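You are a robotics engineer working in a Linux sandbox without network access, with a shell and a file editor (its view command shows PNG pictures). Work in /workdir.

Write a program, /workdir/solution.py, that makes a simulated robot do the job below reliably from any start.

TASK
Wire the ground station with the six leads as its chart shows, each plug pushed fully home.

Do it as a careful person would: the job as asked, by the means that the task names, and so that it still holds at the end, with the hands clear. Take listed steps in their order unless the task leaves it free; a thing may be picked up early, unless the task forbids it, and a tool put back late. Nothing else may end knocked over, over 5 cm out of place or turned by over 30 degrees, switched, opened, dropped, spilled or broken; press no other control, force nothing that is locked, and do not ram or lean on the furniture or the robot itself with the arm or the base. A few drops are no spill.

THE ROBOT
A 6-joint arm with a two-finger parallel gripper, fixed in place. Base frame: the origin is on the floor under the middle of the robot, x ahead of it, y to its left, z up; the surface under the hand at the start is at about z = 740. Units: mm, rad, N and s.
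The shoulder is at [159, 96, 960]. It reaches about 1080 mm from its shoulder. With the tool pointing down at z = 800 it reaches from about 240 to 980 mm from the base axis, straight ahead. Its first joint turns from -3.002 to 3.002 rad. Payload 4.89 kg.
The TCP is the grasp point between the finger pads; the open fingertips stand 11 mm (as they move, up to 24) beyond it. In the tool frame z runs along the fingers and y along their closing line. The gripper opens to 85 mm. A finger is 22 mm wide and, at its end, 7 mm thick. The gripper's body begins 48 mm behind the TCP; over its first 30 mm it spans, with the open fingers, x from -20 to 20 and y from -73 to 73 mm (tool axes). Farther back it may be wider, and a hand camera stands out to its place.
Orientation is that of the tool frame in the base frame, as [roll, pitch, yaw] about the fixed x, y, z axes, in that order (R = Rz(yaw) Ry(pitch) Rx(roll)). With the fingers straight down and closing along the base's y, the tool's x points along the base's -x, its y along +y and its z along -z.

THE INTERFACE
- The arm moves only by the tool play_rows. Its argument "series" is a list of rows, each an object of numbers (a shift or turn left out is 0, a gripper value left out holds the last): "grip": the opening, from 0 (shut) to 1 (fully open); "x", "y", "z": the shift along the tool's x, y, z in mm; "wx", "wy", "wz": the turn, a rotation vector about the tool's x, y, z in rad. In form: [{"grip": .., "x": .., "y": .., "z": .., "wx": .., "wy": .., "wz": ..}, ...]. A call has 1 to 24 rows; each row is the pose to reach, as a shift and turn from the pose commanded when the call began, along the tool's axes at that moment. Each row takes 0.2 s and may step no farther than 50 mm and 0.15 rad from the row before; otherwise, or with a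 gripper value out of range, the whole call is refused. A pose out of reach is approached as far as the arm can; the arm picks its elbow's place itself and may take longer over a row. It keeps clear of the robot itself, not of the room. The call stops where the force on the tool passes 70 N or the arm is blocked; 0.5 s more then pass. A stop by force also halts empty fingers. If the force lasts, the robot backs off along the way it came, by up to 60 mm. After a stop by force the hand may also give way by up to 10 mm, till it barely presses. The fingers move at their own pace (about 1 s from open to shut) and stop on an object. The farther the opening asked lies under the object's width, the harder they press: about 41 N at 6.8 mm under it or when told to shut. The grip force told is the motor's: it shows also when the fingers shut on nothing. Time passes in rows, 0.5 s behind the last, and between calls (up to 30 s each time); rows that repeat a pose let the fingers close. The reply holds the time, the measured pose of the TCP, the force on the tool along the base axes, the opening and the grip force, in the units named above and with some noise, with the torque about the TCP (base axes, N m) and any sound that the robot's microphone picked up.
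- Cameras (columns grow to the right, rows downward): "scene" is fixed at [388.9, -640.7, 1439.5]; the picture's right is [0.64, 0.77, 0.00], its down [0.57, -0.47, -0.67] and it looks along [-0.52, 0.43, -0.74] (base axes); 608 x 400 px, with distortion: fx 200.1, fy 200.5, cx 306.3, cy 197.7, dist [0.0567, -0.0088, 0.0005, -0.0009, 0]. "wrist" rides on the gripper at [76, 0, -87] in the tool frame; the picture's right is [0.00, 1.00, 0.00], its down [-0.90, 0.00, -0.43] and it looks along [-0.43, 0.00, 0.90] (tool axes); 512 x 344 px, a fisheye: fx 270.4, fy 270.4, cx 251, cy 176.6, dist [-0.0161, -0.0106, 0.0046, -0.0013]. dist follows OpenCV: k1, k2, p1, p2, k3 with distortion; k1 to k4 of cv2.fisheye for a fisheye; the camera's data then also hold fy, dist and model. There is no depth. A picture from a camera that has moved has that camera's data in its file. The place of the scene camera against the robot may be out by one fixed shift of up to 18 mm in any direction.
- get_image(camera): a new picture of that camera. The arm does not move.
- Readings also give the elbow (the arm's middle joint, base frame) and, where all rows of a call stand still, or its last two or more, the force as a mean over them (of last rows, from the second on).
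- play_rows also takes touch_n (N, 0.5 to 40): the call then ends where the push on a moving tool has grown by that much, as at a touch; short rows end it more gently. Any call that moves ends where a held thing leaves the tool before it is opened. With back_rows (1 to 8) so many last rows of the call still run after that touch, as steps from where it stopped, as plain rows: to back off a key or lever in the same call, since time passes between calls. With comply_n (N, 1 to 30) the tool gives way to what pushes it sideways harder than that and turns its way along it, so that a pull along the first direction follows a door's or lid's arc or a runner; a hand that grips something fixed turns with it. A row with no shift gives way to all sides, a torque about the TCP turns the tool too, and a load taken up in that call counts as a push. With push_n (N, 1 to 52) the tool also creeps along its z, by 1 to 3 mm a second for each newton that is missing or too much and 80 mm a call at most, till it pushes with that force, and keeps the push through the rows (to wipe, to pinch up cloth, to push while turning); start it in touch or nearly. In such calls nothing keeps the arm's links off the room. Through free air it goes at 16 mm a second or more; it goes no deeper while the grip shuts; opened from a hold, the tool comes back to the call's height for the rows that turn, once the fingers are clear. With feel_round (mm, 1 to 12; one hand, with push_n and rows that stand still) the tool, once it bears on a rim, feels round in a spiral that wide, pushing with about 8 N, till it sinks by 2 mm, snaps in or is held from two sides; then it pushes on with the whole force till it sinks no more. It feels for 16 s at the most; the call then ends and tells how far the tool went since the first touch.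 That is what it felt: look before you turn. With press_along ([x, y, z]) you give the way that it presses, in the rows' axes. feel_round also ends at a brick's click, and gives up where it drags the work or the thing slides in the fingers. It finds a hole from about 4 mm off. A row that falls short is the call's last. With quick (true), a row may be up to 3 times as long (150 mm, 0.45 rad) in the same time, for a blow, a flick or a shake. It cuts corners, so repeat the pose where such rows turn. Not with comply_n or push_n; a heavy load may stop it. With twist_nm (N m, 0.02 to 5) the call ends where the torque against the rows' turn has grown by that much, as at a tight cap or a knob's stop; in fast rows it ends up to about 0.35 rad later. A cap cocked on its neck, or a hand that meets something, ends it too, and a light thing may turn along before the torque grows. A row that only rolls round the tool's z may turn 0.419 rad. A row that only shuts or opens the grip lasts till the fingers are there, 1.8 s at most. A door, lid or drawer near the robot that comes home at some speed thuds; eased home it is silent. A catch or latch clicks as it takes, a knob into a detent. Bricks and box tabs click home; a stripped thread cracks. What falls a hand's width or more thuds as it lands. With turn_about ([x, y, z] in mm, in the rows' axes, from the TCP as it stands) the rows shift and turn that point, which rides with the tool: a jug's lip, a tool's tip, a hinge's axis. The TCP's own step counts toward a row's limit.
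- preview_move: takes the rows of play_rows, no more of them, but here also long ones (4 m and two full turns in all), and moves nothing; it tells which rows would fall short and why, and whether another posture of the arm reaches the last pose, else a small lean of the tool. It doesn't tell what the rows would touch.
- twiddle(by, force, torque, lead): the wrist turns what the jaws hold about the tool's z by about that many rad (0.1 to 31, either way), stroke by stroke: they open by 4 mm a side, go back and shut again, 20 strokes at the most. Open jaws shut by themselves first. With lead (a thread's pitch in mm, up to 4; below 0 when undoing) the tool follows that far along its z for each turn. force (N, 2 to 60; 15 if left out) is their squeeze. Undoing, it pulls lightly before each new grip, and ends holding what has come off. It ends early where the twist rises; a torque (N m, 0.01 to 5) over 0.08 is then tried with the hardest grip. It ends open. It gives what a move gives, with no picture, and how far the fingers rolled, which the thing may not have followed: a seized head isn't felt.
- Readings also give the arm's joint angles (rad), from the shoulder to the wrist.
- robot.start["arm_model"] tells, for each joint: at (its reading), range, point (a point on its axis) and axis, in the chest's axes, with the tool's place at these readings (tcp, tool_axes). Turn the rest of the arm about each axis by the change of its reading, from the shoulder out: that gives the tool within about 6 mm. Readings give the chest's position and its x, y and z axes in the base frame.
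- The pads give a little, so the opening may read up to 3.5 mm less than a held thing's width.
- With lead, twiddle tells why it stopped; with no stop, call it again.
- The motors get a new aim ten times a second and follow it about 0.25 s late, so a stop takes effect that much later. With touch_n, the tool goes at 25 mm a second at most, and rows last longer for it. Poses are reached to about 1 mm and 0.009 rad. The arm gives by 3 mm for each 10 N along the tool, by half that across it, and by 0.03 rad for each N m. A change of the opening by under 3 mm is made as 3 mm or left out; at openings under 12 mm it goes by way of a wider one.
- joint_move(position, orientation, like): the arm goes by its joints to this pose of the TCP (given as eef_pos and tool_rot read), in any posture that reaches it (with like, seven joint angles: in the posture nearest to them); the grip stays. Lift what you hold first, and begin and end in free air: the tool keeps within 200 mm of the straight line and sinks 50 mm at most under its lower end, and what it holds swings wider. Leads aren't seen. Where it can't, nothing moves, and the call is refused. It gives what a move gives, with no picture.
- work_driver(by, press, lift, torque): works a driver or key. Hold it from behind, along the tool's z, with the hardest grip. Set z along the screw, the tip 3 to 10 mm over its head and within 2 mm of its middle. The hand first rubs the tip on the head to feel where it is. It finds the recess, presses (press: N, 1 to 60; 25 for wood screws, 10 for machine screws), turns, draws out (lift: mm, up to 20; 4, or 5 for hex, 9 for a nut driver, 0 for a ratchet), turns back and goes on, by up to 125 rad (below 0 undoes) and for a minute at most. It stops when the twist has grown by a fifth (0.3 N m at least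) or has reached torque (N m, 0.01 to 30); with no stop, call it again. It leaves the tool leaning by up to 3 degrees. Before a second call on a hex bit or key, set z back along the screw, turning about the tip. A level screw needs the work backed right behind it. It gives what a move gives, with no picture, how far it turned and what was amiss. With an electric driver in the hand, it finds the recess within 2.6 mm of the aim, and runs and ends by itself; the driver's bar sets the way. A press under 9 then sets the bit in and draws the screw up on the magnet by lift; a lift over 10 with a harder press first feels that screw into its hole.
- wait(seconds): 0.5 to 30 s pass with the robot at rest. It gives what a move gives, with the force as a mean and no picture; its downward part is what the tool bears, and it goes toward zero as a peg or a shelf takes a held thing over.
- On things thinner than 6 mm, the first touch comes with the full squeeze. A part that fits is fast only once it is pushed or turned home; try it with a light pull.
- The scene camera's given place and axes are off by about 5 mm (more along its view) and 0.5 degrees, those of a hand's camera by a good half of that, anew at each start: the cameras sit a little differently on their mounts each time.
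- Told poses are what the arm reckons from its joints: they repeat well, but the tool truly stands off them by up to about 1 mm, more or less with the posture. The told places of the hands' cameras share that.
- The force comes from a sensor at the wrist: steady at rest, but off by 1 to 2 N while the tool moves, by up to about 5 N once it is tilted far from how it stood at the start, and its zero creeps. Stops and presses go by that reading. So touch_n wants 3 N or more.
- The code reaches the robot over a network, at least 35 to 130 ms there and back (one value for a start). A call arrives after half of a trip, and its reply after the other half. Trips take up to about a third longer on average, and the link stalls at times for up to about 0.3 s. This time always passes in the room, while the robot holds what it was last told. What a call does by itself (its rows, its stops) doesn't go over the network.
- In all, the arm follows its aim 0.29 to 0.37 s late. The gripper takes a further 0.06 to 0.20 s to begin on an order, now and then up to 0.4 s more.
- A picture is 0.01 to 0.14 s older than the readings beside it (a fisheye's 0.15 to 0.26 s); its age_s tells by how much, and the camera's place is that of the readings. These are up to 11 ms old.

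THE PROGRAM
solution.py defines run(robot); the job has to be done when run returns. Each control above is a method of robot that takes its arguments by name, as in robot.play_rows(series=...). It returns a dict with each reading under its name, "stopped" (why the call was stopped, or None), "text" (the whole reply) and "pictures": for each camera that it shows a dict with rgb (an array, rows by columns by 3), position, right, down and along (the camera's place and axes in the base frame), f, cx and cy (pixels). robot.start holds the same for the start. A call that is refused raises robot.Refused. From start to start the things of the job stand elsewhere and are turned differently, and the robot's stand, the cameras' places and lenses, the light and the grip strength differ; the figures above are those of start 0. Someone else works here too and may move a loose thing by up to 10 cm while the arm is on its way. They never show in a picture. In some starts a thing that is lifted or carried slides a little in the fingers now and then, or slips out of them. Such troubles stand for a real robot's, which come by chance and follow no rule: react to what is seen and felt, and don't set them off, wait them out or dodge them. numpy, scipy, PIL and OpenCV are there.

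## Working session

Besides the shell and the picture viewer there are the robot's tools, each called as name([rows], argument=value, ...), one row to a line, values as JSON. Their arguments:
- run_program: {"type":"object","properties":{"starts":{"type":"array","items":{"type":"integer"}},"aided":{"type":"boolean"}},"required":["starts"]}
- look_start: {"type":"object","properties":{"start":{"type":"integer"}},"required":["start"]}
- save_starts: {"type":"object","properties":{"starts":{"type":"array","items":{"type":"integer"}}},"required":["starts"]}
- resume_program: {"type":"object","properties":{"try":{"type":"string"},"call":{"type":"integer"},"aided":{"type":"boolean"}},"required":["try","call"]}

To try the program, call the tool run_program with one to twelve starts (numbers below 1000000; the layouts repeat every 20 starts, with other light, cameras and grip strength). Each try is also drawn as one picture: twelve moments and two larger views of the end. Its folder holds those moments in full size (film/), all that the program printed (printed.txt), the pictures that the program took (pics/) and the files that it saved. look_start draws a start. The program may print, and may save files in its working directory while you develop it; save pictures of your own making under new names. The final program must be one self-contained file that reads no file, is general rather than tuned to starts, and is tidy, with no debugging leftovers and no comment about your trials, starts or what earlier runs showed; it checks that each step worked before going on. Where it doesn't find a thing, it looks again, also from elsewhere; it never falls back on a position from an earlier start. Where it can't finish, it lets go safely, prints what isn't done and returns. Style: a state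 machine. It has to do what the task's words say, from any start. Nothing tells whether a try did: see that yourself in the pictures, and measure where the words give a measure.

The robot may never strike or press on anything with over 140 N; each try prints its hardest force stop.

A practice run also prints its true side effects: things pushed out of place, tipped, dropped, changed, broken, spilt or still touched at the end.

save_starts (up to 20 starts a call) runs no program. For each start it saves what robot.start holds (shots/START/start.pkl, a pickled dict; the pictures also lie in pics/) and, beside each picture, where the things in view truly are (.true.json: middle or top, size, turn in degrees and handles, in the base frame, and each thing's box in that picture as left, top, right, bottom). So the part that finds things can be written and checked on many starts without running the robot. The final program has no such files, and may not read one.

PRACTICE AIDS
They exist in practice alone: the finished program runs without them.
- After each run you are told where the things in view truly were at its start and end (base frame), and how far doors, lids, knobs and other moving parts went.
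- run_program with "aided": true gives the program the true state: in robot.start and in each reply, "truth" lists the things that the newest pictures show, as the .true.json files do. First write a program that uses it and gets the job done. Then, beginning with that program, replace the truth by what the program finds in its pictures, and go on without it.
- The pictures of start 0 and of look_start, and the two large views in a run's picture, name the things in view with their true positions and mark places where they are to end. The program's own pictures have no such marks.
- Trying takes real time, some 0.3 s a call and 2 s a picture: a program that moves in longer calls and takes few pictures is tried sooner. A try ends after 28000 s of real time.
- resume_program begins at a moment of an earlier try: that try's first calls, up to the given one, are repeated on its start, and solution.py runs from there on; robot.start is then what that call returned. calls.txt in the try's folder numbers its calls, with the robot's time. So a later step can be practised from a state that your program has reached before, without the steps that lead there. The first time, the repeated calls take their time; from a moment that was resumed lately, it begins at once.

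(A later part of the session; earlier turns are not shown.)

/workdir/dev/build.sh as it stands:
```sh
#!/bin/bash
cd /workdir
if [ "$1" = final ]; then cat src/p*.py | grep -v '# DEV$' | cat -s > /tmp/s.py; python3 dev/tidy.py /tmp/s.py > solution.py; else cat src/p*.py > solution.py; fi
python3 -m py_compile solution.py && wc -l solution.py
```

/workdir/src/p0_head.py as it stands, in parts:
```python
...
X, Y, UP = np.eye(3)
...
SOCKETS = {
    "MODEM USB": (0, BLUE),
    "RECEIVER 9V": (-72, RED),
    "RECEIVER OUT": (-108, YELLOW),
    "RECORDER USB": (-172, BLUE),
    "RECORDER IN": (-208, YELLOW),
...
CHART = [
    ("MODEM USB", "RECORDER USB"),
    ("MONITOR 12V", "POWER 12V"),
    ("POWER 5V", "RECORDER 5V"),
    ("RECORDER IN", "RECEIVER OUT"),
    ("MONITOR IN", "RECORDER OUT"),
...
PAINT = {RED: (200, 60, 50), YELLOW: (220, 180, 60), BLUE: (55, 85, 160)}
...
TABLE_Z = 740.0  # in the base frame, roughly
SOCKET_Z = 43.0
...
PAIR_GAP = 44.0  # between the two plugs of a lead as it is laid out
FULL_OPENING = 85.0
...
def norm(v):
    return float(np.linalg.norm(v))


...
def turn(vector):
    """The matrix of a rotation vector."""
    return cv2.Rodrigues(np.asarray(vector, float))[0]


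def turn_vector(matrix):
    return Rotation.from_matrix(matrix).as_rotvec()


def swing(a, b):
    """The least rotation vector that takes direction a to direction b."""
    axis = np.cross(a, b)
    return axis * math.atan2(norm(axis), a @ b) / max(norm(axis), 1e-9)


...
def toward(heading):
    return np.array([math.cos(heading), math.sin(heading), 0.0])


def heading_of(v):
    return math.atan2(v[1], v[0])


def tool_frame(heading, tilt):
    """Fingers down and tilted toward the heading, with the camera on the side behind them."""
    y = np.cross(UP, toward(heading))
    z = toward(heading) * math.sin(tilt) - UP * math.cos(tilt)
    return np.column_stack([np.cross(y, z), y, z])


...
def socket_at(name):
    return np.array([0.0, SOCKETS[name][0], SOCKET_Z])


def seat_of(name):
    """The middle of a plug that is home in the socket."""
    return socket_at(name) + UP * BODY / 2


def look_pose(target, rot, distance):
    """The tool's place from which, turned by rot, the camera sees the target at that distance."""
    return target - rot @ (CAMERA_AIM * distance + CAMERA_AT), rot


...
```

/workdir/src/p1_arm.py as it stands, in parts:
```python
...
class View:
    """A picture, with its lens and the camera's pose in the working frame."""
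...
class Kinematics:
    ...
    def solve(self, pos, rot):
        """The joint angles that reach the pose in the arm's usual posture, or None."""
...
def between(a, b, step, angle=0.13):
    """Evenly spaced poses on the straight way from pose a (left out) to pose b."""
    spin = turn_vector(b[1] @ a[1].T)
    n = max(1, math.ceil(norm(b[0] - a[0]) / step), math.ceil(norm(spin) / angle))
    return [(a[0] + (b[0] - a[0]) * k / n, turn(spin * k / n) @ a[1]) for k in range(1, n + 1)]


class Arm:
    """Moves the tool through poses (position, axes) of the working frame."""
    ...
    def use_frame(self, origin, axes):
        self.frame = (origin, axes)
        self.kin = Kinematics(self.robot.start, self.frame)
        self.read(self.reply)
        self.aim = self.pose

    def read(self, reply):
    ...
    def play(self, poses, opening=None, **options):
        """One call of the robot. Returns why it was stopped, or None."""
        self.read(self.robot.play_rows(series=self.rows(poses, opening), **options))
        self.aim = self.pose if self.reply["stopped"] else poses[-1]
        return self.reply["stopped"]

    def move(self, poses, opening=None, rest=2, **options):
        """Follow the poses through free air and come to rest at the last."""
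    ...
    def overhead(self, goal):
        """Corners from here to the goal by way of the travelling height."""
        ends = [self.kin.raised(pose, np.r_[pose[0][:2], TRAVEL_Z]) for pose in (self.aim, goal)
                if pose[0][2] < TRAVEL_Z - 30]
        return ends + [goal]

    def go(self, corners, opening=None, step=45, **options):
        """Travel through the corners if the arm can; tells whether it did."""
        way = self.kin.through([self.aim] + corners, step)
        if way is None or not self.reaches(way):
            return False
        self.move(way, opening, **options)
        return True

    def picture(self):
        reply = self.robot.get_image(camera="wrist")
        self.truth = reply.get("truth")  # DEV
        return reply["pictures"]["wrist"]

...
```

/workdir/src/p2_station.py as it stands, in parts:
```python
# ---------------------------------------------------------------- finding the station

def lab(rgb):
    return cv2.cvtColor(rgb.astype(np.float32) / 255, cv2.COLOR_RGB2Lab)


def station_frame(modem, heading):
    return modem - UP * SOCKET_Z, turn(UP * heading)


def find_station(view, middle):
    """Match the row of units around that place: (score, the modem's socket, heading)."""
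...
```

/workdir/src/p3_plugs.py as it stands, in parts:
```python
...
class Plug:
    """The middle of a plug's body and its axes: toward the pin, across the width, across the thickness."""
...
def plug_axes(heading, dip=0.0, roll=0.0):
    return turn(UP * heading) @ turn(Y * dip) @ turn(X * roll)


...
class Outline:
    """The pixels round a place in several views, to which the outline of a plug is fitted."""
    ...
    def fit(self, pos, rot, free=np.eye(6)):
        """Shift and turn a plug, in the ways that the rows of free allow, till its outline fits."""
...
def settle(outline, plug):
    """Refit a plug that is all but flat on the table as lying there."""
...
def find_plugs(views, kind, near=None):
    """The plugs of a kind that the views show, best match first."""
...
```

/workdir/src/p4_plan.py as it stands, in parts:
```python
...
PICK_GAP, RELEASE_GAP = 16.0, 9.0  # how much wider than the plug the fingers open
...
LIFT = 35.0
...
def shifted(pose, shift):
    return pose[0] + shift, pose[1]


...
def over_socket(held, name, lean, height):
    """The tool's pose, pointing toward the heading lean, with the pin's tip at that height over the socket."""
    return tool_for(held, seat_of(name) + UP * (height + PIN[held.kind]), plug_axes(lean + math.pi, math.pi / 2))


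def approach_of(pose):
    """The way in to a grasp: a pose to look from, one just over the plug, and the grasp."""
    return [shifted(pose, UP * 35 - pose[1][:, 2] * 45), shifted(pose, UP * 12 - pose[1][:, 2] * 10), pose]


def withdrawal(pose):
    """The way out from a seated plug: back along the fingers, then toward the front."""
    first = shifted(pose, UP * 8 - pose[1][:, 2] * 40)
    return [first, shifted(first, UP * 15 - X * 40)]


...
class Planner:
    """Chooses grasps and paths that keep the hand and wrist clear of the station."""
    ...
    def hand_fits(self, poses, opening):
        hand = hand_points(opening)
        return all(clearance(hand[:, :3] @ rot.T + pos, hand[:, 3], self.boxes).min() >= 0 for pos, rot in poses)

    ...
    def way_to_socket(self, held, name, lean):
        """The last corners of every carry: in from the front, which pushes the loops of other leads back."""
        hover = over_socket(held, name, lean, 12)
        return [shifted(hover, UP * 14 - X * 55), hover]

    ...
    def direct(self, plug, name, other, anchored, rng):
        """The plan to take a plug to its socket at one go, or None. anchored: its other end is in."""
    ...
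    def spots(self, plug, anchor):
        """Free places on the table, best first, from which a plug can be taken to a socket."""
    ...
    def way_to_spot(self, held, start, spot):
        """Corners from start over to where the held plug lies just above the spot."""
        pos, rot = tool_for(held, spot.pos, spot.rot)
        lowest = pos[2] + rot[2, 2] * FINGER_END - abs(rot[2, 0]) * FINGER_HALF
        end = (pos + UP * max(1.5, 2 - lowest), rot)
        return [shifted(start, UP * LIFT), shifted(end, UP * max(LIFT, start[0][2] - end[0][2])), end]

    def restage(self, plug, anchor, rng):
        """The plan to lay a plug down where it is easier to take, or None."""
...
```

```bash
cd /workdir && cat src/p5_job.py
```

```text
# ---------------------------------------------------------------- the job

TRAVEL_Z = 190.0
SURVEY = [(-110, -10), (-150, -160), (-100, -310), (-150, -460), (-110, -610)]


def pair_cost(a, b, known):
    """How unlike two ends of one lead that lies loose these plugs are."""
    gap = (b.pos - a.pos) @ plug_axes(heading_of(a.axis + b.axis))
    laid_out = ((abs(gap[1]) - PAIR_GAP) / 10) ** 2 + (gap[0] / 10) ** 2 + (norm(a.axis - b.axis) / 0.25) ** 2
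    as_before = [(norm(a.pos - p.pos) + norm(b.pos - q.pos)) / 12 for pair in known for p, q in (pair, pair[::-1])]
    return min([math.log1p(laid_out) * 2] + as_before)


def pairings(plugs, count):
    """All ways to pick that many pairs from the plugs."""
    if count == 0:
        yield []
    elif len(plugs) >= 2 * count:
        for other in plugs[1:]:
            for rest in pairings([p for p in plugs[1:] if p is not other], count - 1):
                yield [(plugs[0], other)] + rest
        yield from pairings(plugs[1:], count)


class Job:
    """The state machine: each state is a method that returns the next state, or None at the end."""

    def __init__(self, robot):
        self.robot, self.arm = robot, Arm(robot)
        self.plugged = set()
        self.pairs = {kind: [] for kind in PAINT}
        self.tries = dict.fromkeys(SOCKETS, 0)
        self.searches = 0
        self.saved = 0  # DEV

    def log(self, *a):  # DEV
        print("%.0f" % self.arm.reply["time"], *a, file=open("log.txt", "a"))  # DEV

    def save(self, tag, views, **more):  # DEV
        self.saved += 1  # DEV
        pickle.dump(([{k: x for k, x in v.__dict__.items() if k not in ("colours", "open")} for v in views], set(self.plugged), more), open("v%03d_%s.pkl" % (self.saved, tag), "wb"))  # DEV

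    def run(self):
        state = self.locate
        while state:
            try:
                state = state()
            except Blocked as reason:
                print("A move was stopped:", reason)
                state = self.back_off

    # ---- helpers

    def go(self, corners, opening=None, step=40):
        """Travel through the corners if the arm can; tells whether it did."""
        way = self.arm.kin.through([self.arm.aim] + corners, step)
        if way is None or not self.arm.reaches(way):
            return False
        self.arm.move(way, opening)
        return True

    def look_at(self, x, y, distance=310, tilts=(-0.08, 0.1, 0.3, -0.3)):
        for tilt in tilts:
            if self.go([look_pose(np.array([x, y, 0.0]), tool_frame(0, tilt), distance)], FULL_OPENING):
                return [self.arm.view()]
        return []

    def open_links(self, kind):
        """The links of a kind with no plug in yet, and those with one."""
        links = [link for link in CHART if SOCKETS[link[0]][1] == kind]
        return [[link for link in links if len(self.plugged & set(link)) == n] for n in (0, 1)]

    # ---- states

    def locate(self):
        """Find the station from above, first where the scene camera suggests, then all round."""
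        arm = self.arm
        arm.use_frame(np.zeros(3), np.eye(3))
        bearing = heading_of(self.robot.start["eef_pos"])
        score, modem, heading = find_station(View(self.robot.start["pictures"]["scene"], arm.frame), toward(bearing) * 550)
        places = [modem - toward(heading + math.pi / 2) * 260] if score > 0.4 else []
        places += [toward(bearing + change) * 750 for change in (0, 0.5, -0.5, 1.0, -1.0)]
        for place in places[self.searches:]:
            self.searches += 1
            side = heading_of(place)
            goal = (toward(side) * np.clip(norm(place[:2]) - 20, 560, 700) + UP * (TABLE_Z + 410), tool_frame(side, -0.15) @ HALF_TURN)
            if arm.joint_move(goal, list(self.robot.start["joint angles"])):
                score, modem, heading = find_station(arm.view(), place)
                self.log("station", round(score, 2))  # DEV
                if score > 0.5:
                    arm.use_frame(*station_frame(modem, heading))
                    return self.calibrate
        return self.finish

    def calibrate(self):
        """Look at the sockets from many sides, to fix both the station and the camera's mount."""
        pictures = []
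        for y, tilts, roll, distance in ((-100, (-0.35, -0.1, 0.1), 0, 200), (-400, (-0.35, -0.1, 0.1), 0, 200),
                                         (-400, (0.55, 0.4), 0, 240), (-120, (0.55, 0.4), 0, 240),
                                         (-150, (0.4,), 1.4, 230), (-250, (0.7, 0.55), 2.6, 220)):
            poses = (look_pose(np.array([0, y, SOCKET_Z]), tool_frame(0, tilt) @ turn(UP * roll), distance) for tilt in tilts)
            if any(self.go(pose, 0) for pose in poses):
                pictures.append(self.arm.picture())
        result = calibrate(pictures, self.arm.frame) if len(pictures) > 2 else None
        if result is None:
            return self.locate
        frame, self.arm.mount = result
        self.arm.use_frame(*frame)
        return self.survey

    def survey(self):
        places = SURVEY if self.arm.pose[0][1] > -300 else SURVEY[::-1]
        self.views = [view for place in places for view in self.look_at(*place)]
        self.save("survey", self.views)  # DEV
        self.robot.get_image(camera="scene")  # DEV
        return self.choose

    def choose(self):
        """Pick the next plug and its socket: a lead that is half in comes first."""
        todo = [link for link in CHART if not self.plugged >= set(link) and max(self.tries[name] for name in link) < 5]
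        if not todo:
            return self.finish
        link = max(todo, key=lambda link: len(self.plugged & set(link)))
        kind = SOCKETS[link[0]][1]
        free, half = self.open_links(kind)
        found = [p for p in find_plugs(self.views, kind)
                 if all(norm(p.pos - socket_at(name) - UP * BODY / 2) > 16 for name in self.plugged)]
        self.log(link, found)  # DEV
        plugs = found[:2 * len(free) + len(half)]
        count = min(len(free), len(plugs) // 2)
        pairs = min(pairings(plugs, count), key=lambda pairs: sum(pair_cost(*pair, self.pairs[kind]) for pair in pairs))
        names = [name for name in link if name not in self.plugged]
        if len(names) == 1:
            ends = [p for p in plugs if not any(p is q for pair in pairs for q in pair)]
            anchor = socket_at(next(name for name in link if name in self.plugged))
        else:
            pairs.sort(key=lambda pair: pair[0].pos[1] + pair[1].pos[1])
            rank = sorted(free, key=lambda link: sum(SOCKETS[name][0] for name in link)).index(link)
            ends, anchor = list(pairs[min(rank, len(pairs) - 1)]) if pairs else [], None
        self.pairs[kind] = [pair for pair in pairs if not any(pair[0] is end for end in ends)]
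        if not ends:
            self.tries[names[0]] += 1
            return self.survey
        middle = np.mean([end.pos[1] for end in ends])
        self.socket = names[0] if kind == BLUE else min(names, key=lambda name: abs(SOCKETS[name][0] - middle))
        self.tries[self.socket] += 1
        self.planner = Planner(self.arm, self.plugged, self.views, found)
        plans = [(plan, end) for end in ends if (plan := self.planner.direct(end, self.socket))]
        if plans:
            def cost(option):
                (cost, grasp, _), end = option
                side = np.sign(self.arm.kin.solve(*grasp.pose)[5])
                return cost - 0.6 * side * np.sign(end.pos[1] - middle)
            (_, self.grasp, self.lean), self.plug = min(plans, key=cost)
            self.spot = None
        else:
            self.plug = ends[0]
            plan = self.planner.restage(self.plug, self.socket, anchor)
            if plan is None:
                self.log("no plan")  # DEV
                return self.survey
            self.grasp, self.spot = plan
        self.log(" ->", self.socket, self.plug, "spot", self.spot, "held", self.grasp.held, "cost %.1f" % self.grasp.cost, "q6 %.2f" % self.arm.kin.solve(*self.grasp.pose)[5], "lean", self.spot or self.lean)  # DEV
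        return self.approach

    def approach(self):
        """Look at the plug from close by and follow it if it lies a little off."""
        arm, plug, grasp = self.arm, self.plug, self.grasp
        if not self.go(approach_of(grasp.pose)[0], TRAVEL_Z, grasp.width + PICK_GAP):
            return self.survey
        view = arm.view()
        self.save("near", [view], plug=plug.__dict__)  # DEV
        outline = Outline([view], plug.kind, plug.pos)
        if outline.views:
            now = outline.fit(plug.pos, plug.rot, np.eye(6)[[0, 1, 5]])
            self.log("  near", now, (now.pos - plug.pos).round(1))  # DEV
            if now.match < 0.55 or norm(now.pos - plug.pos) > 7:
                return self.survey
            change = now.rot @ plug.rot.T
            grasp.pose = (now.pos + change @ (grasp.pose[0] - plug.pos), change @ grasp.pose[1])
        return self.grip

    def grip(self):
        arm, grasp = self.arm, self.grasp
        _, over, pose = approach_of(grasp.pose)
        arm.move(between(arm.aim, over, 20) + between(over, pose, 7))
        self.log("  down", arm.force.round(1), (arm.pose[0] - pose[0]).round(1))  # DEV
        arm.move([pose], 0, rest=1)
        self.log("  shut", arm.opening, arm.force.round(1))  # DEV
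        if abs(arm.opening - grasp.width) > 1.5:
            self.save("miss", [arm.view()])  # DEV
            return self.let_go
        if self.spot is not None:
            return self.lay_down
        arm.move(between(pose, (pose[0] + UP * LIFT, pose[1]), 18))
        self.in_hand("lifted")
        return self.carry

    def in_hand(self, tag):
        held, (pos, rot) = self.grasp.held, self.arm.pose
        view = self.arm.view()
        self.save(tag, [view], held=held.__dict__)  # DEV
        outline = Outline([view], held.kind, pos + rot @ held.pos, True)
        axes = rot @ held.rot
        free = np.array([np.r_[axes[:, 0], 0, 0, 0], np.r_[axes[:, 1], 0, 0, 0], np.r_[axes[:, 2], 0, 0, 0], np.r_[0, 0, 0, axes[:, 1]]])
        now = outline.fit(pos + rot @ held.pos, axes, free)
        self.log("  ", tag, self.arm.opening, ((now.pos - pos - rot @ held.pos) @ axes).round(1), "pitch %.0f" % math.degrees(turn_vector(axes.T @ now.rot)[1]), "m%.2f" % now.match)  # DEV

    def carry(self):
        arm = self.arm
        options = [o for o in self.planner.carries(self.grasp, arm.aim, self.socket) if o[2] == self.lean]
        if not options:
            self.log("no carry")  # DEV
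            return self.let_go
        path = options[0][1]
        arm.move(path[:-1])
        self.robot.get_image(camera="scene")  # DEV
        self.in_hand("hover")
        if abs(arm.opening - self.grasp.width) > 1.5:
            return self.let_go
        return self.insert

    def insert(self):
        arm, held = self.arm, self.grasp.held
        rot = upright(self.lean)

        def at(height):
            return over_socket(held, self.socket, rot, height)

        def report(tag):  # DEV
            self.log("  ", tag, (arm.pose[0] - at(0)[0]).round(1), arm.force.round(1), arm.reply.get("heard"), (arm.reply["stopped"] or "")[:20])  # DEV

        arm.aim = arm.pose
        arm.move(between(arm.aim, at(5), 8))
        arm.aim = arm.pose
        arm.play(between(arm.aim, at(-PIN[held.kind] - 6), 1.2), touch_n=5)
        report("touch")  # DEV
        heard = "snap" in str(arm.reply.get("heard"))
        if not heard:
            arm.aim = arm.pose
            arm.play([arm.aim] * 4, push_n=22, feel_round=4, press_along=(-UP @ arm.pose[1]).tolist())
            report("feel")  # DEV
            heard = "snap" in str(arm.reply.get("heard"))
        arm.aim = arm.pose
        if not heard:
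            arm.play(between(arm.aim, (arm.aim[0] - UP * 14, arm.aim[1]), 2) + [(arm.aim[0] - UP * 14, arm.aim[1])] * 2)
            report("push")  # DEV
            heard = "snap" in str(arm.reply.get("heard"))
            arm.play([arm.pose] * 3)
        if heard:
            self.plugged.add(self.socket)
            return self.release
        self.save("fail", [arm.view()])  # DEV
        arm.play(between(arm.aim, at(25), 4))
        arm.move(between(arm.aim, (arm.aim[0] - X * 90, arm.aim[1]), 20))
        return self.let_go

    def release(self):
        arm = self.arm
        arm.play([arm.aim] * 2, self.grasp.width + 9)
        self.log("  open", (arm.pose[0] - arm.aim[0]).round(1), arm.force.round(1))  # DEV
        arm.aim = arm.pose
        first, second = withdrawal(arm.aim)
        arm.move(between(arm.aim, first, 15) + between(first, second, 25), rest=0)
        return self.survey

    def lay_down(self):
        self.arm.move(lay_path(self.grasp.held, self.arm.aim, self.spot))
        return self.let_go

    def let_go(self):
        arm = self.arm
        arm.play([arm.aim] * 2, self.grasp.width + PICK_GAP)
        arm.move(between(arm.aim, (arm.aim[0] + UP * 40 - arm.aim[1][:, 2] * 30, arm.aim[1]), 15), rest=0)
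        return self.survey

    def back_off(self):
        arm = self.arm
        self.blocks = getattr(self, "blocks", 0) + 1
        if self.blocks > 6:
            return None
        arm.play([arm.aim] * 2, max(arm.opening, 30))
        arm.play(between(arm.aim, (arm.aim[0] + UP * 60 - arm.aim[1][:, 2] * 30, arm.aim[1]), 15))
        return self.survey

    def finish(self):
        missing = [name for name in SOCKETS if name not in self.plugged]
        print("Not plugged in: " + ", ".join(missing) if missing else "All six leads are plugged in.")
        return None


def run(robot):
    Job(robot).run()
```

```bash
cd /workdir && cat dev/lib.py && cat dev/sv.py dev/sc.py && sed -n 1,110p old/src_v1/p5_job.py | sed -n 25,110p && cat dev/x1.py | head -120; ls runs | tail -5
```

```text
import glob,pickle,sys,time,json,os
exec(''.join(open(f).read() for f in sorted(glob.glob('/workdir/src/p*.py'))))
np.set_printoptions(precision=1,suppress=True,linewidth=200)
def mkview(d):
    v=View.__new__(View); v.__dict__.update(d); v.fisheye=True; v.colours=None; return v
def load(p): return [mkview(d) for d in pickle.load(open(p,'rb'))]
def draw(v,plugs,scale=1):
    im=cv2.resize(np.ascontiguousarray(v.rgb[...,::-1]),None,fx=scale,fy=scale,interpolation=cv2.INTER_CUBIC)
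    for p in plugs:
        h=np.array([BODY,WIDTH[p.kind],THICKNESS[p.kind]])/2
        C=np.array(list(itertools.product((-1,1),repeat=3)))*h@p.rot.T+p.pos
        f=lambda P:((v.project(P)+0.5)*scale-0.5).round().astype(np.int32)
        cv2.polylines(im,[cv2.convexHull(f(C))],True,(0,0,0) if p.kind!=BLUE else (255,255,255),1)
        cv2.line(im,f(p.along(13)).tolist(),f(p.along(13+PIN[p.kind])).tolist(),(0,255,0),1)
    return im
def truth(v):
    T=v.truth['things'] if isinstance(v.truth,dict) else v.truth; out=[]
    for t in T:
        if 'plug' in t['name']:
            k=t['name'].split()[0]; c=(np.array(t['centre'])-v.frame[0])@v.frame[1]; h=math.radians(t['yaw']-90)-heading_of(v.frame[1][:,0])
            out.append((k,c,wrap(h),t.get('tilt')))
    return out
class FakeRobot:
    class Refused(Exception): pass
    def __init__(s,start): s.start=pickle.load(open(f'/workdir/shots/{start%20}/start.pkl','rb'))
    def preview_move(s,series): return {'text':'every row is in reach'}
def loadv(p):
    d,plugged,more=pickle.load(open(p,'rb')); return [mkview(x) for x in d],plugged,more
# sv.py run viewindex ids... : montage of survey views (crop), with plugs drawn if D=1
exec(open('/workdir/dev/lib.py').read())
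run=sys.argv[1]; ims=[]
for a in sys.argv[2:]:
    n,_,ks=a.partition(':'); f=glob.glob(f'{run}/v{int(n):03d}_*.pkl')[0]; V,pl,more=loadv(f)
    for k in (ks or '0'):
        if len(V)>1: V.sort(key=lambda v:-v.pos[1])
        v=V[int(k)]; P=[p for kk in PAINT for p in find_plugs(V,kk)] if os.environ.get('D') and len(V)>1 else []
        im=draw(v,P)[:,32:480].copy(); cv2.putText(im,f'{n}:{k} {f.split("_")[-1][:-4]}',(3,16),0,0.5,(0,255,255),1); ims.append(im)
c=int(os.environ.get('C',4))
while len(ims)%c: ims.append(ims[0]*0)
s=float(os.environ.get('S',0.9))
cv2.imwrite('view/a.png',cv2.resize(np.vstack([np.hstack(ims[i:i+c]) for i in range(0,len(ims),c)]),None,fx=s,fy=s,interpolation=cv2.INTER_AREA if s<1 else cv2.INTER_CUBIC))
# sc.py run idx... : crops of scene pictures (idx = order number among scene pics)
import sys,glob,cv2,os,numpy as np
ims=[]
x0,y0,x1,y1=map(int,os.environ.get('B','220,150,580,400').split(','))
for a in sys.argv[1:]:
    if not a[0].isdigit() and a[0]!='-': run=a; F=sorted(glob.glob(run+'/pics/*_scene.png'),key=lambda f:int(os.path.basename(f).split('_')[0])); continue
    if int(a)>=len(F): continue
    im=cv2.imread(F[int(a)])[y0:y1,x0:x1]; s=float(os.environ.get('S',1.3))
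    im=cv2.resize(im,None,fx=s,fy=s,interpolation=cv2.INTER_CUBIC); cv2.putText(im,run[-2:]+':'+a,(3,16),0,0.5,(0,255,255),2); ims.append(im)
c=int(os.environ.get('C',3))
while len(ims)%c: ims.append(ims[0]*0)
cv2.imwrite('view/a.png',np.vstack([np.hstack(ims[i:i+c]) for i in range(0,len(ims),c)]))

class Job:
    """The state machine: each state is a method that returns the next state, or None at the end."""

    def __init__(self, robot):
        self.robot, self.arm = robot, Arm(robot)
        self.plugged = set()
        self.pairs = {kind: [] for kind in PAINT}
        self.tries = dict.fromkeys(SOCKETS, 0)
        self.searches = 0
        self.saved = 0  # DEV

    def log(self, *a):  # DEV
        print("%.0f" % self.arm.reply["time"], *a, file=open("log.txt", "a"))  # DEV

    def save(self, tag, views, **more):  # DEV
        self.saved += 1  # DEV
        pickle.dump(([{k: x for k, x in v.__dict__.items() if k not in ("colours", "open")} for v in views], set(self.plugged), more), open("v%03d_%s.pkl" % (self.saved, tag), "wb"))  # DEV

    def run(self):
        state = self.locate
        while state:
            try:
                state = state()
            except Blocked as reason:
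                print("A move was stopped:", reason)
                state = self.back_off

    # ---- helpers

    def go(self, goal, height, opening=None):
        """Travel to the goal if the arm can; tells whether it did."""
        way = self.arm.route(goal, height)
        if way is None or not self.arm.reaches(way):
            return False
        self.arm.move(way, opening)
        return True

    def look_at(self, x, y, distance=310, tilts=(-0.08, 0.1, 0.3, -0.3)):
        for tilt in tilts:
            if self.go(look_pose(np.array([x, y, 0.0]), tool_frame(0, tilt), distance), TRAVEL_Z, FULL_OPENING):
                return [self.arm.view()]
        return []

    def open_links(self, kind):
        """The links of a kind with no plug in yet, and those with one."""
        links = [link for link in CHART if SOCKETS[link[0]][1] == kind]
        return [[link for link in links if len(self.plugged & set(link)) == n] for n in (0, 1)]

    # ---- states

    def locate(self):
        """Find the station from above, first where the scene camera suggests, then all round."""
        arm = self.arm
        arm.use_frame(np.zeros(3), np.eye(3))
        bearing = heading_of(self.robot.start["eef_pos"])
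        score, modem, heading = find_station(View(self.robot.start["pictures"]["scene"], arm.frame), toward(bearing) * 550)
        places = [modem - toward(heading + math.pi / 2) * 260] if score > 0.4 else []
        places += [toward(bearing + change) * 750 for change in (0, 0.5, -0.5, 1.0, -1.0)]
        for place in places[self.searches:]:
            self.searches += 1
            side = heading_of(place)
            goal = (toward(side) * np.clip(norm(place[:2]) - 20, 560, 700) + UP * (TABLE_Z + 410), tool_frame(side, -0.15))
            if self.go(goal, goal[0][2], FULL_OPENING):
                score, modem, heading = find_station(arm.view(), place)
                self.log("station", round(score, 2))  # DEV
                if score > 0.5:
                    arm.use_frame(*station_frame(modem, heading))
                    return self.calibrate
        return self.finish

    def calibrate(self):
        """Look at the sockets from many sides, to fix both the station and the camera's mount."""
        pictures = []
        for y, tilts, roll, distance in ((-100, (-0.35, -0.1, 0.1), 0, 200), (-400, (-0.35, -0.1, 0.1), 0, 200),
                                         (-400, (0.55, 0.4), 0, 240), (-120, (0.55, 0.4), 0, 240),
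                                         (-150, (0.4,), 1.4, 230), (-250, (0.7, 0.55), 2.6, 220)):
            poses = (look_pose(np.array([0, y, SOCKET_Z]), tool_frame(0, tilt) @ turn(UP * roll), distance) for tilt in tilts)
            if any(self.go(pose, 0) for pose in poses):
                pictures.append(self.arm.picture())
        result = calibrate(pictures, self.arm.frame) if len(pictures) > 2 else None
        if result is None:
            return self.locate
        frame, self.arm.mount = result
        self.arm.use_frame(*frame)
        return self.survey

SURVEY = [(-100, -10), (-130, -160), (-90, -310), (-130, -460), (-100, -610)]
class Exp(Job):
    def look_at(self, x, y, distance=310, tilts=(0.4, 0.55, 0.7)):
        return Job.look_at(self, x, y, distance, tilts)

    def calibrate(self):
        arm = self.arm
        pose = look_pose(np.array([-100, -270, 0.]), tool_frame(0, 0.5), 400)
        q = arm.kin.solve(*pose)
        like = np.zeros(7); like[arm.kin.joints] = q
        ok = arm.joint_move(pose, like.tolist())
        self.log("flip", ok, q.round(2), arm.q, arm.reply["text"][-200:])
        pictures = []
        for y, tilts, roll, distance in ((-100, (0.4, 0.55), 0, 200), (-400, (0.4, 0.55), 0, 200),
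                                         (-400, (1.1, 0.9), 0, 200), (-120, (1.1, 0.9), 0, 200),
                                         (-150, (0.6,), 1.4, 230), (-350, (0.7, 0.55), -1.4, 220)):
            poses = (look_pose(np.array([0, y, SOCKET_Z]), tool_frame(0, tilt) @ turn(UP * roll), distance) for tilt in tilts)
            if any(self.go([pose]) for pose in poses):
                pictures.append(self.arm.picture())
        result = calibrate(pictures, self.arm.frame)
        frame, self.arm.mount = result
        self.arm.use_frame(*frame)
        self.log("calib", len(pictures), frame[0].round(1), arm.mount.round(2), "base", arm.kin.points[0].round())
        return self.first

    def first(self):
        self.survey()
        self.variant = int(abs(self.robot.start["eef_pos"][0]) * 10)
        for n, (kind, name, pick) in enumerate(((YELLOW, "MONITOR IN", 0), (RED, "RECORDER 5V", 1), (BLUE, "RECORDER USB", 0), (RED, "RECEIVER 9V", 2))):
            if n == 0:
                self.all = {k: find_plugs(self.views, k) for k in PAINT}
                self.log(self.all)
            plugs = self.all[kind][:{RED: 6, YELLOW: 4, BLUE: 2}[kind]]
            pairs = min(pairings(plugs, len(plugs) // 2), key=lambda pairs: sum(pair_cost(*pair, []) for pair in pairs))
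            pairs.sort(key=lambda pair: pair[0].pos[1] + pair[1].pos[1])
            try:
                self.one(sorted(pairs[pick], key=lambda p: p.pos[1]), name, n)
            except Blocked as e:
                self.log("blocked", e)
                self.back_off()
        return None

    def one(self, pair, name, n):
        arm = self.arm
        v = (self.variant + n) % 6
        planner = Planner(arm, self.plugged, self.views, [])
        for skew in (0, 0.1, -0.1, 0.2, -0.2):
            q = arm.kin.solve(*make_grasp(pair[0], 1.31, skew, False).pose)
            if arm.kin.allows(q, 0.06): break
        w = np.sign(q[5])
        s = w if v % 2 == 0 else -w     # partner's side
        plug = pair[0] if s > 0 else pair[1]
        for skew in (0, 0.1, -0.1, 0.2, -0.2, 0.3, -0.3):
            grasp = make_grasp(plug, 1.31, skew, False); q = arm.kin.solve(*grasp.pose)
            if arm.kin.allows(q, 0.06) and np.sign(q[5]) == w: break
        self.log(name, "variant", v, "w", w, "s", s, plug, q.round(2), "held", grasp.held)
        look, over, pose = approach_of(grasp.pose)
        if not self.go([(np.array([-170, look[0][1], 170.]), turn(-Y * 0.25) @ look[1]), look], grasp.width + PICK_GAP):
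            self.log("no go"); return
        view = arm.view(); self.save("near", [view], plug=plug.__dict__)
        outline = Outline([view], plug.kind, plug.pos)
        if outline.views:
            now = outline.fit(plug.pos, plug.rot, np.eye(6)[[0, 1, 5]])
            self.log("  near", now, (now.pos - plug.pos).round(1))
            if now.match < 0.55: return
        arm.move(between(arm.aim, over, 20))
        arm.move(between(arm.aim, pose, 7))
        self.log("  down", arm.force.round(1), (arm.pose[0] - pose[0]).round(1), turn_vector(arm.pose[1] @ pose[1].T).round(3))
        arm.move([arm.aim], 0, rest=1)
        self.log("  shut", arm.opening, arm.force.round(1), (arm.pose[0] - pose[0]).round(1))
        if abs(arm.opening - grasp.width) > 1.5:
            self.grasp = grasp; self.let_go(); return
        held = grasp.held
        end = over_socket(held, name, upright(0), 25)
        ys = end[0][1]
        P = lambda x, y, z, tilt, roll: (np.array([x, y, z], float), tool_frame(0, tilt) @ turn(UP * roll * w))
        y0 = pose[0][1]
        up = (pose[0] + UP * 30, pose[1])
        yl = ys - w * 110
        if v < 2:
            corners = [up, P(-170, y0, 110, 1.1, 2.6), P(-170, ys, 110, 1.1, 1.5), P(-150, ys, 110, 1.31, 0), end]
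        elif v < 4:
            corners = [up, P(-170, y0, 130, 0.8, 2.6), P(-170, y0, 400, 1.31, 2.6), P(-190, ys, 400, 1.31, 0), P(-190, ys, 170, 1.1, 0), end]
        else:
            corners = [up, P(-170, y0, 130, 0.8, 2.6), P(-170, y0, 420, 1.31, 2.6), P(-200, yl, 420, 1.31, 2.6), P(-200, yl, 330, 1.31, 2.6), P(-110, ys, 170, 1.31, 2.2), P(-70, ys, 130, 1.31, 0), end]
        for corner in corners:
            if not self.go([corner], step=20):
                self.log("no way", corner[0], arm.kin.solve(*corner), self.robot.preview_move(series=arm.rows([corner]))["text"]); self.grasp = grasp; self.let_go(); return
            if corner is not up:
                self.robot.get_image(camera="scene")
        at = lambda h: over_socket(held, name, upright(0), h)
        arm.move(between(arm.aim, at(4), 8))
        self.save("hover", [arm.view()], held=held.__dict__, name=name)
        f0 = arm.force
        prof = []
        for d in range(0, 12):
            arm.play([(arm.aim[0] - UP * 2.5, at(0)[1])] * 2)
            f = arm.force - f0
            prof.append("%.1f/%.1f%s" % ((arm.pose[0] - at(0)[0])[2], f[2], "S" if arm.reply.get("heard") else ""))
            if d == 1: self.save("touch", [arm.view()], held=held.__dict__, name=name)
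            if f[2] > 21: break
        self.log("  push", f0.round(1), " ".join(prof), (arm.pose[0] - at(0)[0]).round(1), f.round(1))
        self.save("pushed", [arm.view()], held=held.__dict__, name=name)
        arm.play(between(arm.aim, arm.pose, 5) + [arm.pose])
        self.grasp = grasp
        self.plugged.add(name)
        self.release()
        self.robot.get_image(camera="scene")
        y = SOCKETS[name][0]
        views = [v for p in ((-100, y + 130), (-130, y), (-100, y - 130)) for v in self.look_at(*p)]
        self.save("survey", views)
        new = [p for p in find_plugs(views, plug.kind) if p.match > 0.68 and norm(p.pos - socket_at(name)) > 20 and all(norm(p.pos - o.pos) > 8 for o in self.all[plug.kind])]
        for p in new: p.pos = p.pos - (0, y, 0)
        self.log("  RESULT v", v, "w", w, "s", s, name, new)

def run(robot):
    Exp(robot).run()
017_start20
017_start23
017_start36
017_start8
017_start9
```

View /workdir/start0/pics/000_scene.png

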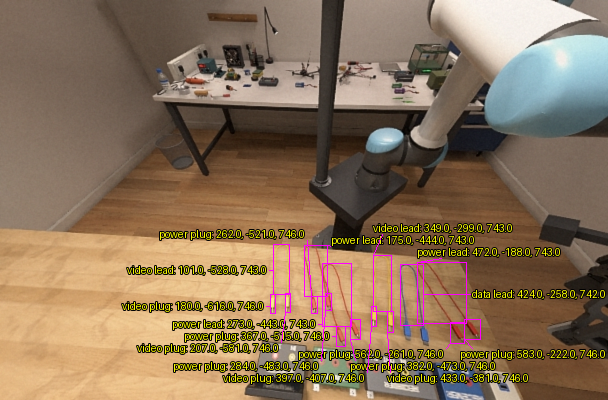

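```bash
cd /workdir && cat > src/p5_job.py <<'EOF'
# ---------------------------------------------------------------- the job

TRIES = 14  # for each link
SEAT_FORCE = 21.0
PROBES = [(0, 0), (1.5, 0), (-1.5, 0), (3, 0), (-3, 0), (0, 1.5), (0, -1.5), (4.5, 0), (-4.5, 0)]


def pair_cost(a, b):
    """How unlike the two ends of one lead, as it was laid out, these plugs are."""
    gap = (b.pos - a.pos) @ plug_axes(heading_of(a.axis + b.axis))
    return 2 * math.log1p(((abs(gap[1]) - PAIR_GAP) / 10) ** 2 + (gap[0] / 10) ** 2
                          + (norm(a.axis - b.axis) / 0.25) ** 2)


class Job:
    """The state machine: each state is a method that returns the next state, or None at the end."""

    def __init__(self, robot):
        self.robot, self.arm = robot, Arm(robot)
        self.random = np.random.default_rng(0)
        self.plugged = set()
        self.tries = dict.fromkeys(CHART, 0)
        self.searches = self.stops = self.doubts = 0
        self.views, self.before = [], []
        self.held = None
        self.saved = 0  # DEV
        self.arm.variant = 1.2  # DEV

    def log(self, *a):  # DEV
        print("%.0f" % self.arm.reply["time"], *a, file=open("log.txt", "a"))  # DEV

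    def save(self, tag, views, **more):  # DEV
        self.saved += 1  # DEV
        pickle.dump(([{k: x for k, x in v.__dict__.items() if k not in ("colours", "open")} for v in views], set(self.plugged), more), open("v%03d_%s.pkl" % (self.saved, tag), "wb"))  # DEV

    def scene(self):  # DEV
        self.scenes = getattr(self, "scenes", 0) + 1  # DEV
        self.robot.get_image(camera="scene")  # DEV
        return self.scenes  # DEV

    def run(self):
        state = self.locate
        while state:
            try:
                state = state()
            except Blocked as reason:
                self.log("BLOCKED in", state.__name__, str(reason)[:60], self.arm.pose[0].round(), self.arm.force.round(), self.arm.opening, "scene", self.scene())  # DEV
                state = self.back_off

    # ---- finding things

    def locate(self):
        """Find the station from above, first where the scene camera suggests, then all round."""
        arm = self.arm
        arm.use_frame(np.zeros(3), np.eye(3))
        bearing = heading_of(self.robot.start["eef_pos"])
        scene = View(self.robot.start["pictures"]["scene"], arm.frame)
        score, modem, heading = find_station(scene, toward(bearing) * 550)
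        places = [modem - toward(heading + math.pi / 2) * 260] if score > 0.4 else []
        places += [toward(bearing + change) * 750 for change in (0, 0.5, -0.5, 1.0, -1.0)]
        for place in places[self.searches:]:
            self.searches += 1
            side = heading_of(place)
            over = toward(side) * np.clip(norm(place[:2]) - 20, 560, 700) + UP * (TABLE_Z + 410)
            if arm.go([(over, tool_frame(side, -0.15))], FULL_OPENING):
                score, modem, heading = find_station(arm.view(), place)
                if score > 0.5:
                    arm.use_frame(*station_frame(modem, heading))
                    return self.calibrate
        return self.finish

    def calibrate(self):
        """Look at the sockets from many sides, to fix both the station and the camera's mount."""
        pictures = []
        for y, tilts, roll, distance in CALIBRATION:
            poses = (look_pose(np.array([0, y, SOCKET_Z]), tool_frame(0, tilt) @ turn(UP * roll), distance)
                     for tilt in tilts)
            if any(self.arm.go([pose], 0) for pose in poses):
                pictures.append(self.arm.picture())
        result = calibrate(pictures, self.arm.frame) if len(pictures) > 2 else None
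        if result is None:
            return self.locate
        frame, self.arm.mount = result
        self.arm.use_frame(*frame)
        self.log("calib", len(pictures), "base", self.arm.kin.points[0].round())  # DEV
        return self.survey

    def survey(self):
        """Look over the table from end to end; after a look in vain, from other places."""
        arm = self.arm
        shift = self.random.uniform((-70, -55), (30, 55)) * (self.doubts > 0)
        self.views = []
        for i in range(7)[::1 if arm.pose[0][1] > -300 else -1]:
            x, tilt = ((-100, 0.06), (-140, -0.3))[i % 2]
            target = np.r_[shift + (x, 30 - 110 * i), 0]
            poses = (look_pose(target, tool_frame(0, tilt + more), 385) for more in (0, 0.15, -0.15, 0.35))
            if any(arm.go(arm.overhead(pose), FULL_OPENING) for pose in poses):
                self.views.append(arm.view())
        self.save("survey", self.views)  # DEV
        self.log("survey", self.saved, "n", len(self.views), "scene", self.scene())  # DEV
        return self.inspect

    def inspect(self):
        """See whether the plugs that were put in are still home."""
        report = []  # DEV
        for name in SOCKETS:
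            if name in self.plugged:
                outline = Outline(self.views, SOCKETS[name][1], seat_of(name))
                if outline.views:
                    plug = outline.fit(seat_of(name), plug_axes(math.pi, math.pi / 2), np.eye(6)[2:3])
                    report.append("%.1f/%.2f" % (plug.pos[2] - seat_of(name)[2], plug.match))  # DEV
        self.log("  seats", *report)  # DEV
        return self.choose

    def loose(self, kind):
        return [plug for plug in find_plugs(self.views, kind)
                if all(norm(plug.pos - seat_of(name)) > 16 for name in self.plugged)]

    def free_end(self, plugs, anchor):
        """Which of the plugs belongs to the lead whose other end is in that socket."""
        def cost(plug):
            stayed = any(norm(plug.pos - old.pos) < 8 and plug.axis @ old.axis > 0.95 for old in self.before)
            paired = min([pair_cost(plug, other) for other in plugs if other is not plug] + [6])
            return (10 * stayed + 6 - paired + 25 * max(0, 0.8 - plug.match)
                    + max(0, norm(plug.pos - socket_at(anchor)) - 230) / 15)
        self.log("  ends", [(p, round(cost(p), 1)) for p in sorted(plugs, key=cost)[:3]])  # DEV
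        return [plug for plug in sorted(plugs, key=cost)[:1] if cost(plug) < 9]

    def choose(self):
        """Pick the next socket and a plug for it: a lead that is half in comes first."""
        todo = [link for link in CHART if not self.plugged >= set(link) and self.tries[link] < TRIES]
        if not todo:
            return self.finish
        link = max(todo, key=lambda link: len(self.plugged & set(link)))
        self.tries[link] += 1
        self.socket, self.other = link[::-1] if link[0] in self.plugged else link
        anchored = self.other in self.plugged
        kind = SOCKETS[self.socket][1]
        everything = {k: self.loose(k) for k in PAINT}
        plugs = everything[kind]
        if anchored:
            ends = self.free_end(plugs, self.other)
        else:
            count = sum(SOCKETS[name][1] == kind and name not in self.plugged for name in SOCKETS)
            self.before = plugs[:count]
            ends = sorted(self.before, key=lambda p: norm(p.pos - socket_at(self.socket))
                          + 2000 * max(0, 0.78 - p.match))[:3]
        self.planner = Planner(self.arm, self.plugged, self.views, sum(everything.values(), []))

        def chance():
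            return self.random.uniform(0, min(self.doubts, 3) * 1.5)
        plans = [(plan.cost + i, end, plan) for i, end in enumerate(ends)
                 if (plan := self.planner.direct(end, self.socket, self.other, anchored, chance))]
        if ends and not plans:
            plan = self.planner.restage(ends[0], socket_at(self.other) if anchored else None, chance)
            plans = [(0, ends[0], plan)] * bool(plan)
        self.doubts += 1
        if not plans:
            self.log("NO PLAN", self.socket, ends, plugs)  # DEV
            return self.survey
        _, self.plug, self.plan = min(plans, key=lambda p: p[0])
        self.log("->", self.socket, self.plug, "spot", self.plan.spot, "held", self.plan.grasp.held, "w", self.plan.grasp.width, "cost %.1f" % self.plan.cost, "q6 %.2f" % self.arm.kin.solve(*self.plan.grasp.pose)[5], "lean", self.plan.lean, [c[0].round().tolist() for c in self.plan.corners[2:3]])  # DEV
        return self.approach

    # ---- taking a plug

    def approach(self):
        """Look at the plug from close by and follow it if it lies a little off."""
        arm, plug, grasp = self.arm, self.plug, self.plan.grasp
        look = approach_of(grasp.pose)[0]
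        if not arm.go(arm.overhead(look), grasp.width + PICK_GAP):
            self.log("NO WAY")  # DEV
            return self.survey
        views = [arm.view()]
        for side in (40, -40):
            pose = shifted(look, look[1][:, 1] * side + UP * 10)
            if self.planner.hand_fits([pose], grasp.width + PICK_GAP) and arm.go([pose]):
                views.append(arm.view())
                break
        self.save("near", views, plug=plug.__dict__)  # DEV
        outline = Outline(views + self.views * (len(views) < 2), plug.kind, plug.pos)
        now = settle(outline, outline.fit(plug.pos, plug.rot)) if outline.views else plug
        self.log("  near", self.saved, outline.views, now, (now.pos - plug.pos).round(1))  # DEV
        if now.match < 0.6 or norm(now.pos - plug.pos) > 7 or now.axis @ plug.axis < 0.95:
            self.log("MOVED")  # DEV
            return self.survey
        change = turn(swing(plug.axis, now.axis))
        grasp.pose = (now.pos + change @ (grasp.pose[0] - plug.pos), change @ grasp.pose[1])
        self.plug = now
        return self.grip

    def grip(self):
        """Lower the fingers round the plug and shut them; the opening tells whether they have it alone."""
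        arm, grasp = self.arm, self.plan.grasp
        look, over, pose = approach_of(grasp.pose)
        arm.move(between(arm.aim, look, 25) + between(look, over, 20))
        stopped = arm.play(between(arm.aim, pose, 4) + [pose] * 2, touch_n=6)
        self.log("  down", bool(stopped), arm.force.round(1), (arm.pose[0] - pose[0]).round(1), turn_vector(arm.pose[1] @ pose[1].T).round(3))  # DEV
        if norm(arm.pose[0] - pose[0]) > 5:
            self.log("SHORT")  # DEV
            return self.let_go
        arm.aim = shifted(arm.pose, UP * bool(stopped))
        for rise in (0, 2.5):
            arm.move([shifted(arm.aim, UP * rise)], grasp.width + PICK_GAP, rest=0) if rise else None
            arm.move([arm.aim], 0, rest=1)
            self.log("  shut", arm.opening, arm.force.round(1), (arm.pose[0] - pose[0]).round(1))  # DEV
            if abs(arm.opening - grasp.width) < 1.5:
                pos, rot = arm.pose
                self.held = Plug(self.plug.kind, (self.plug.pos - pos) @ rot * (1, 0, 1), grasp.held.rot)
                return self.carry
        self.save("miss", [arm.view()])  # DEV
        self.log("MISS", self.saved)  # DEV
        return self.let_go

    def carry(self):
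        arm, plan = self.arm, self.plan
        arm.move(between(arm.aim, shifted(arm.aim, UP * LIFT), 9), rest=1)
        self.log("  lifted", arm.opening, arm.force.round(1))  # DEV
        self.in_hand("lifted")  # DEV
        if plan.spot is not None:
            corners = self.planner.way_to_spot(self.held, plan.grasp.pose, plan.spot)[1:]
        else:
            corners = plan.corners[1:-2] + self.planner.way_to_socket(self.held, self.socket, plan.lean)
        if not arm.go(corners, step=25):
            self.log("NO CARRY")  # DEV
            return self.put_down
        self.log("  carried", arm.opening, arm.force.round(1), "scene", self.scene())  # DEV
        if abs(arm.opening - plan.grasp.width) > 1.5:
            return self.put_down
        if plan.spot is not None:
            return self.let_go
        self.in_hand("hover")  # DEV
        return self.insert

    def in_hand(self, tag):  # DEV
        held, (pos, rot) = self.held, self.arm.pose  # DEV
        view = self.arm.view()  # DEV
        self.save(tag, [view], held=held.__dict__, name=self.socket)  # DEV
        outline = Outline([view], held.kind, pos + rot @ held.pos, True)  # DEV
        axes = rot @ held.rot  # DEV
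        now = outline.fit(pos + rot @ held.pos, axes, np.array([np.r_[axes[:, 0], 0, 0, 0]]))  # DEV
        self.log("  ", tag, self.saved, "slide %.1f" % ((now.pos - pos - rot @ held.pos) @ axes[:, 0]), "m%.2f" % now.match)  # DEV

    # ---- plugging in

    def press(self, start):
        """Push straight down from that pose, step by step. Tells whether the plug went home."""
        arm = self.arm
        arm.move(between(arm.aim, start, 6))
        rest, pose, snapped = arm.force, arm.pose, False
        profile = []  # DEV
        for depth in np.arange(2.5, 34, 2.5):
            arm.play([shifted(pose, -UP * depth)] * 2)
            snapped |= "snap" in str(arm.reply.get("heard"))
            profile.append("%.1f/%.1f%s" % (arm.pose[0][2] - start[0][2] + 4, (arm.force - rest)[2], "S" if arm.reply.get("heard") else ""))  # DEV
            if (arm.force - rest)[2] > SEAT_FORCE:
                break
        self.log("  push", *profile, (arm.pose[0] - start[0])[:2].round(1), (arm.force - rest)[:2].round(1))  # DEV
        if snapped:
            arm.play(between(arm.aim, arm.pose, 5) + [arm.pose])
        return snapped

    def insert(self):
        """Push the plug home; where it meets the rim, try all round the place."""
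        lean = self.plan.lean
        start = over_socket(self.held, self.socket, lean, 4)
        for ahead, aside in PROBES:
            if self.press(shifted(start, plug_axes(lean) @ (ahead, aside, 0))):
                self.plugged.add(self.socket)
                self.held, self.doubts = None, 0
                return self.release
            self.save("rim", [self.arm.view()], held=self.held.__dict__, name=self.socket)  # DEV
            self.log("RIM", self.saved)  # DEV
            self.arm.play(between(self.arm.aim, (np.r_[self.arm.aim[0][:2], start[0][2]], start[1]), 5))
        self.arm.move(between(self.arm.aim, self.planner.way_to_socket(self.held, self.socket, lean)[0], 10))
        return self.put_down

    def release(self):
        arm = self.arm
        arm.move([arm.aim], self.plan.grasp.width + RELEASE_GAP, rest=1)
        self.log("  open", arm.force.round(1))  # DEV
        first, second = withdrawal(arm.aim)
        arm.move(between(arm.aim, first, 10) + between(first, second, 15))
        self.log("  away", arm.force.round(1))  # DEV
        return self.survey

    # ---- recovering

    def put_down(self):
        """Lay the held plug on the table."""
        arm = self.arm
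        pos, rot = arm.pose
        here = Plug(self.held.kind, pos + rot @ self.held.pos, rot @ self.held.rot)
        for spot in self.planner.spots(here, socket_at(self.other) if self.other in self.plugged else None)[:30]:
            corners = self.planner.way_to_spot(self.held, arm.pose, spot)
            if self.planner.hand_fits(corners[1:], 30) and arm.go(corners, step=25):
                break
        return self.let_go

    def let_go(self):
        arm = self.arm
        self.held = None
        arm.move([arm.aim], self.plan.grasp.width + PICK_GAP, rest=1)
        arm.move(between(arm.aim, shifted(arm.aim, UP * 40 - arm.aim[1][:, 2] * 30), 15), rest=0)
        return self.survey

    def back_off(self):
        """After a stop: go on with a plug that is still held, or else draw the hand back."""
        arm = self.arm
        self.stops += 1
        if self.stops > 12:
            return self.finish
        if self.held is not None and arm.opening > 5:
            return self.put_down
        self.held = None
        arm.play([arm.aim] * 2, max(arm.opening, 30))
        arm.play(between(arm.aim, shifted(arm.aim, UP * 30 - arm.aim[1][:, 2] * 30), 15))
        return self.survey

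    def finish(self):
        missing = [name for name in SOCKETS if name not in self.plugged]
        print("Not plugged in: " + ", ".join(missing) if missing else "All six leads are plugged in.")
        return None


def run(robot):
    Job(robot).run()
EOF
python3 - <<'EOF'
import re
p='/workdir/src/p2_station.py'; s=open(p).read()
s=s.replace('''# ---------------------------------------------------------------- finding the station
''','''# ---------------------------------------------------------------- finding the station

CALIBRATION = [  # where along the row to look, the tool's tilts to try, its roll, the camera's distance
    (-100, (-0.35, -0.1, 0.1), 0, 200), (-400, (-0.35, -0.1, 0.1), 0, 200),
    (-400, (0.55, 0.4), 0, 240), (-120, (0.55, 0.4), 0, 240),
    (-150, (0.4,), 1.4, 230), (-250, (0.7, 0.55), 2.6, 220),
]

''')
open(p,'w').write(s)
p='/workdir/src/p4_plan.py'; s=open(p).read()
s=s.replace("shifted(pose, UP * 35 - pose[1][:, 2] * 45)","shifted(pose, UP * 20 - pose[1][:, 2] * 80)")
open(p,'w').write(s)
EOF
dev/build.sh; ls runs | tr '\n' ' '; ls runs/012_start0 2>/dev/null | head -30
```

```text
1253 solution.py
002_start14 003_start0 004_start0 004_start1 004_start2 004_start3 004_start4 004_start5 004_start6 004_start7 004_start8 004_start9 005_start10 005_start11 005_start12 005_start13 005_start14 005_start15 005_start16 005_start17 005_start18 005_start19 006_start9 007_start9 008_start9 009_start9 010_start9 011_start20 012_start20 013_start22 013_start24 013_start25 013_start26 013_start30 013_start31 013_start33 013_start34 013_start37 013_start39 014_start23 014_start29 014_start36 015_start16 015_start3 015_start7 015_start9 016_start16 016_start3 017_start15 017_start20 017_start23 017_start36 017_start8 017_start9 
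```

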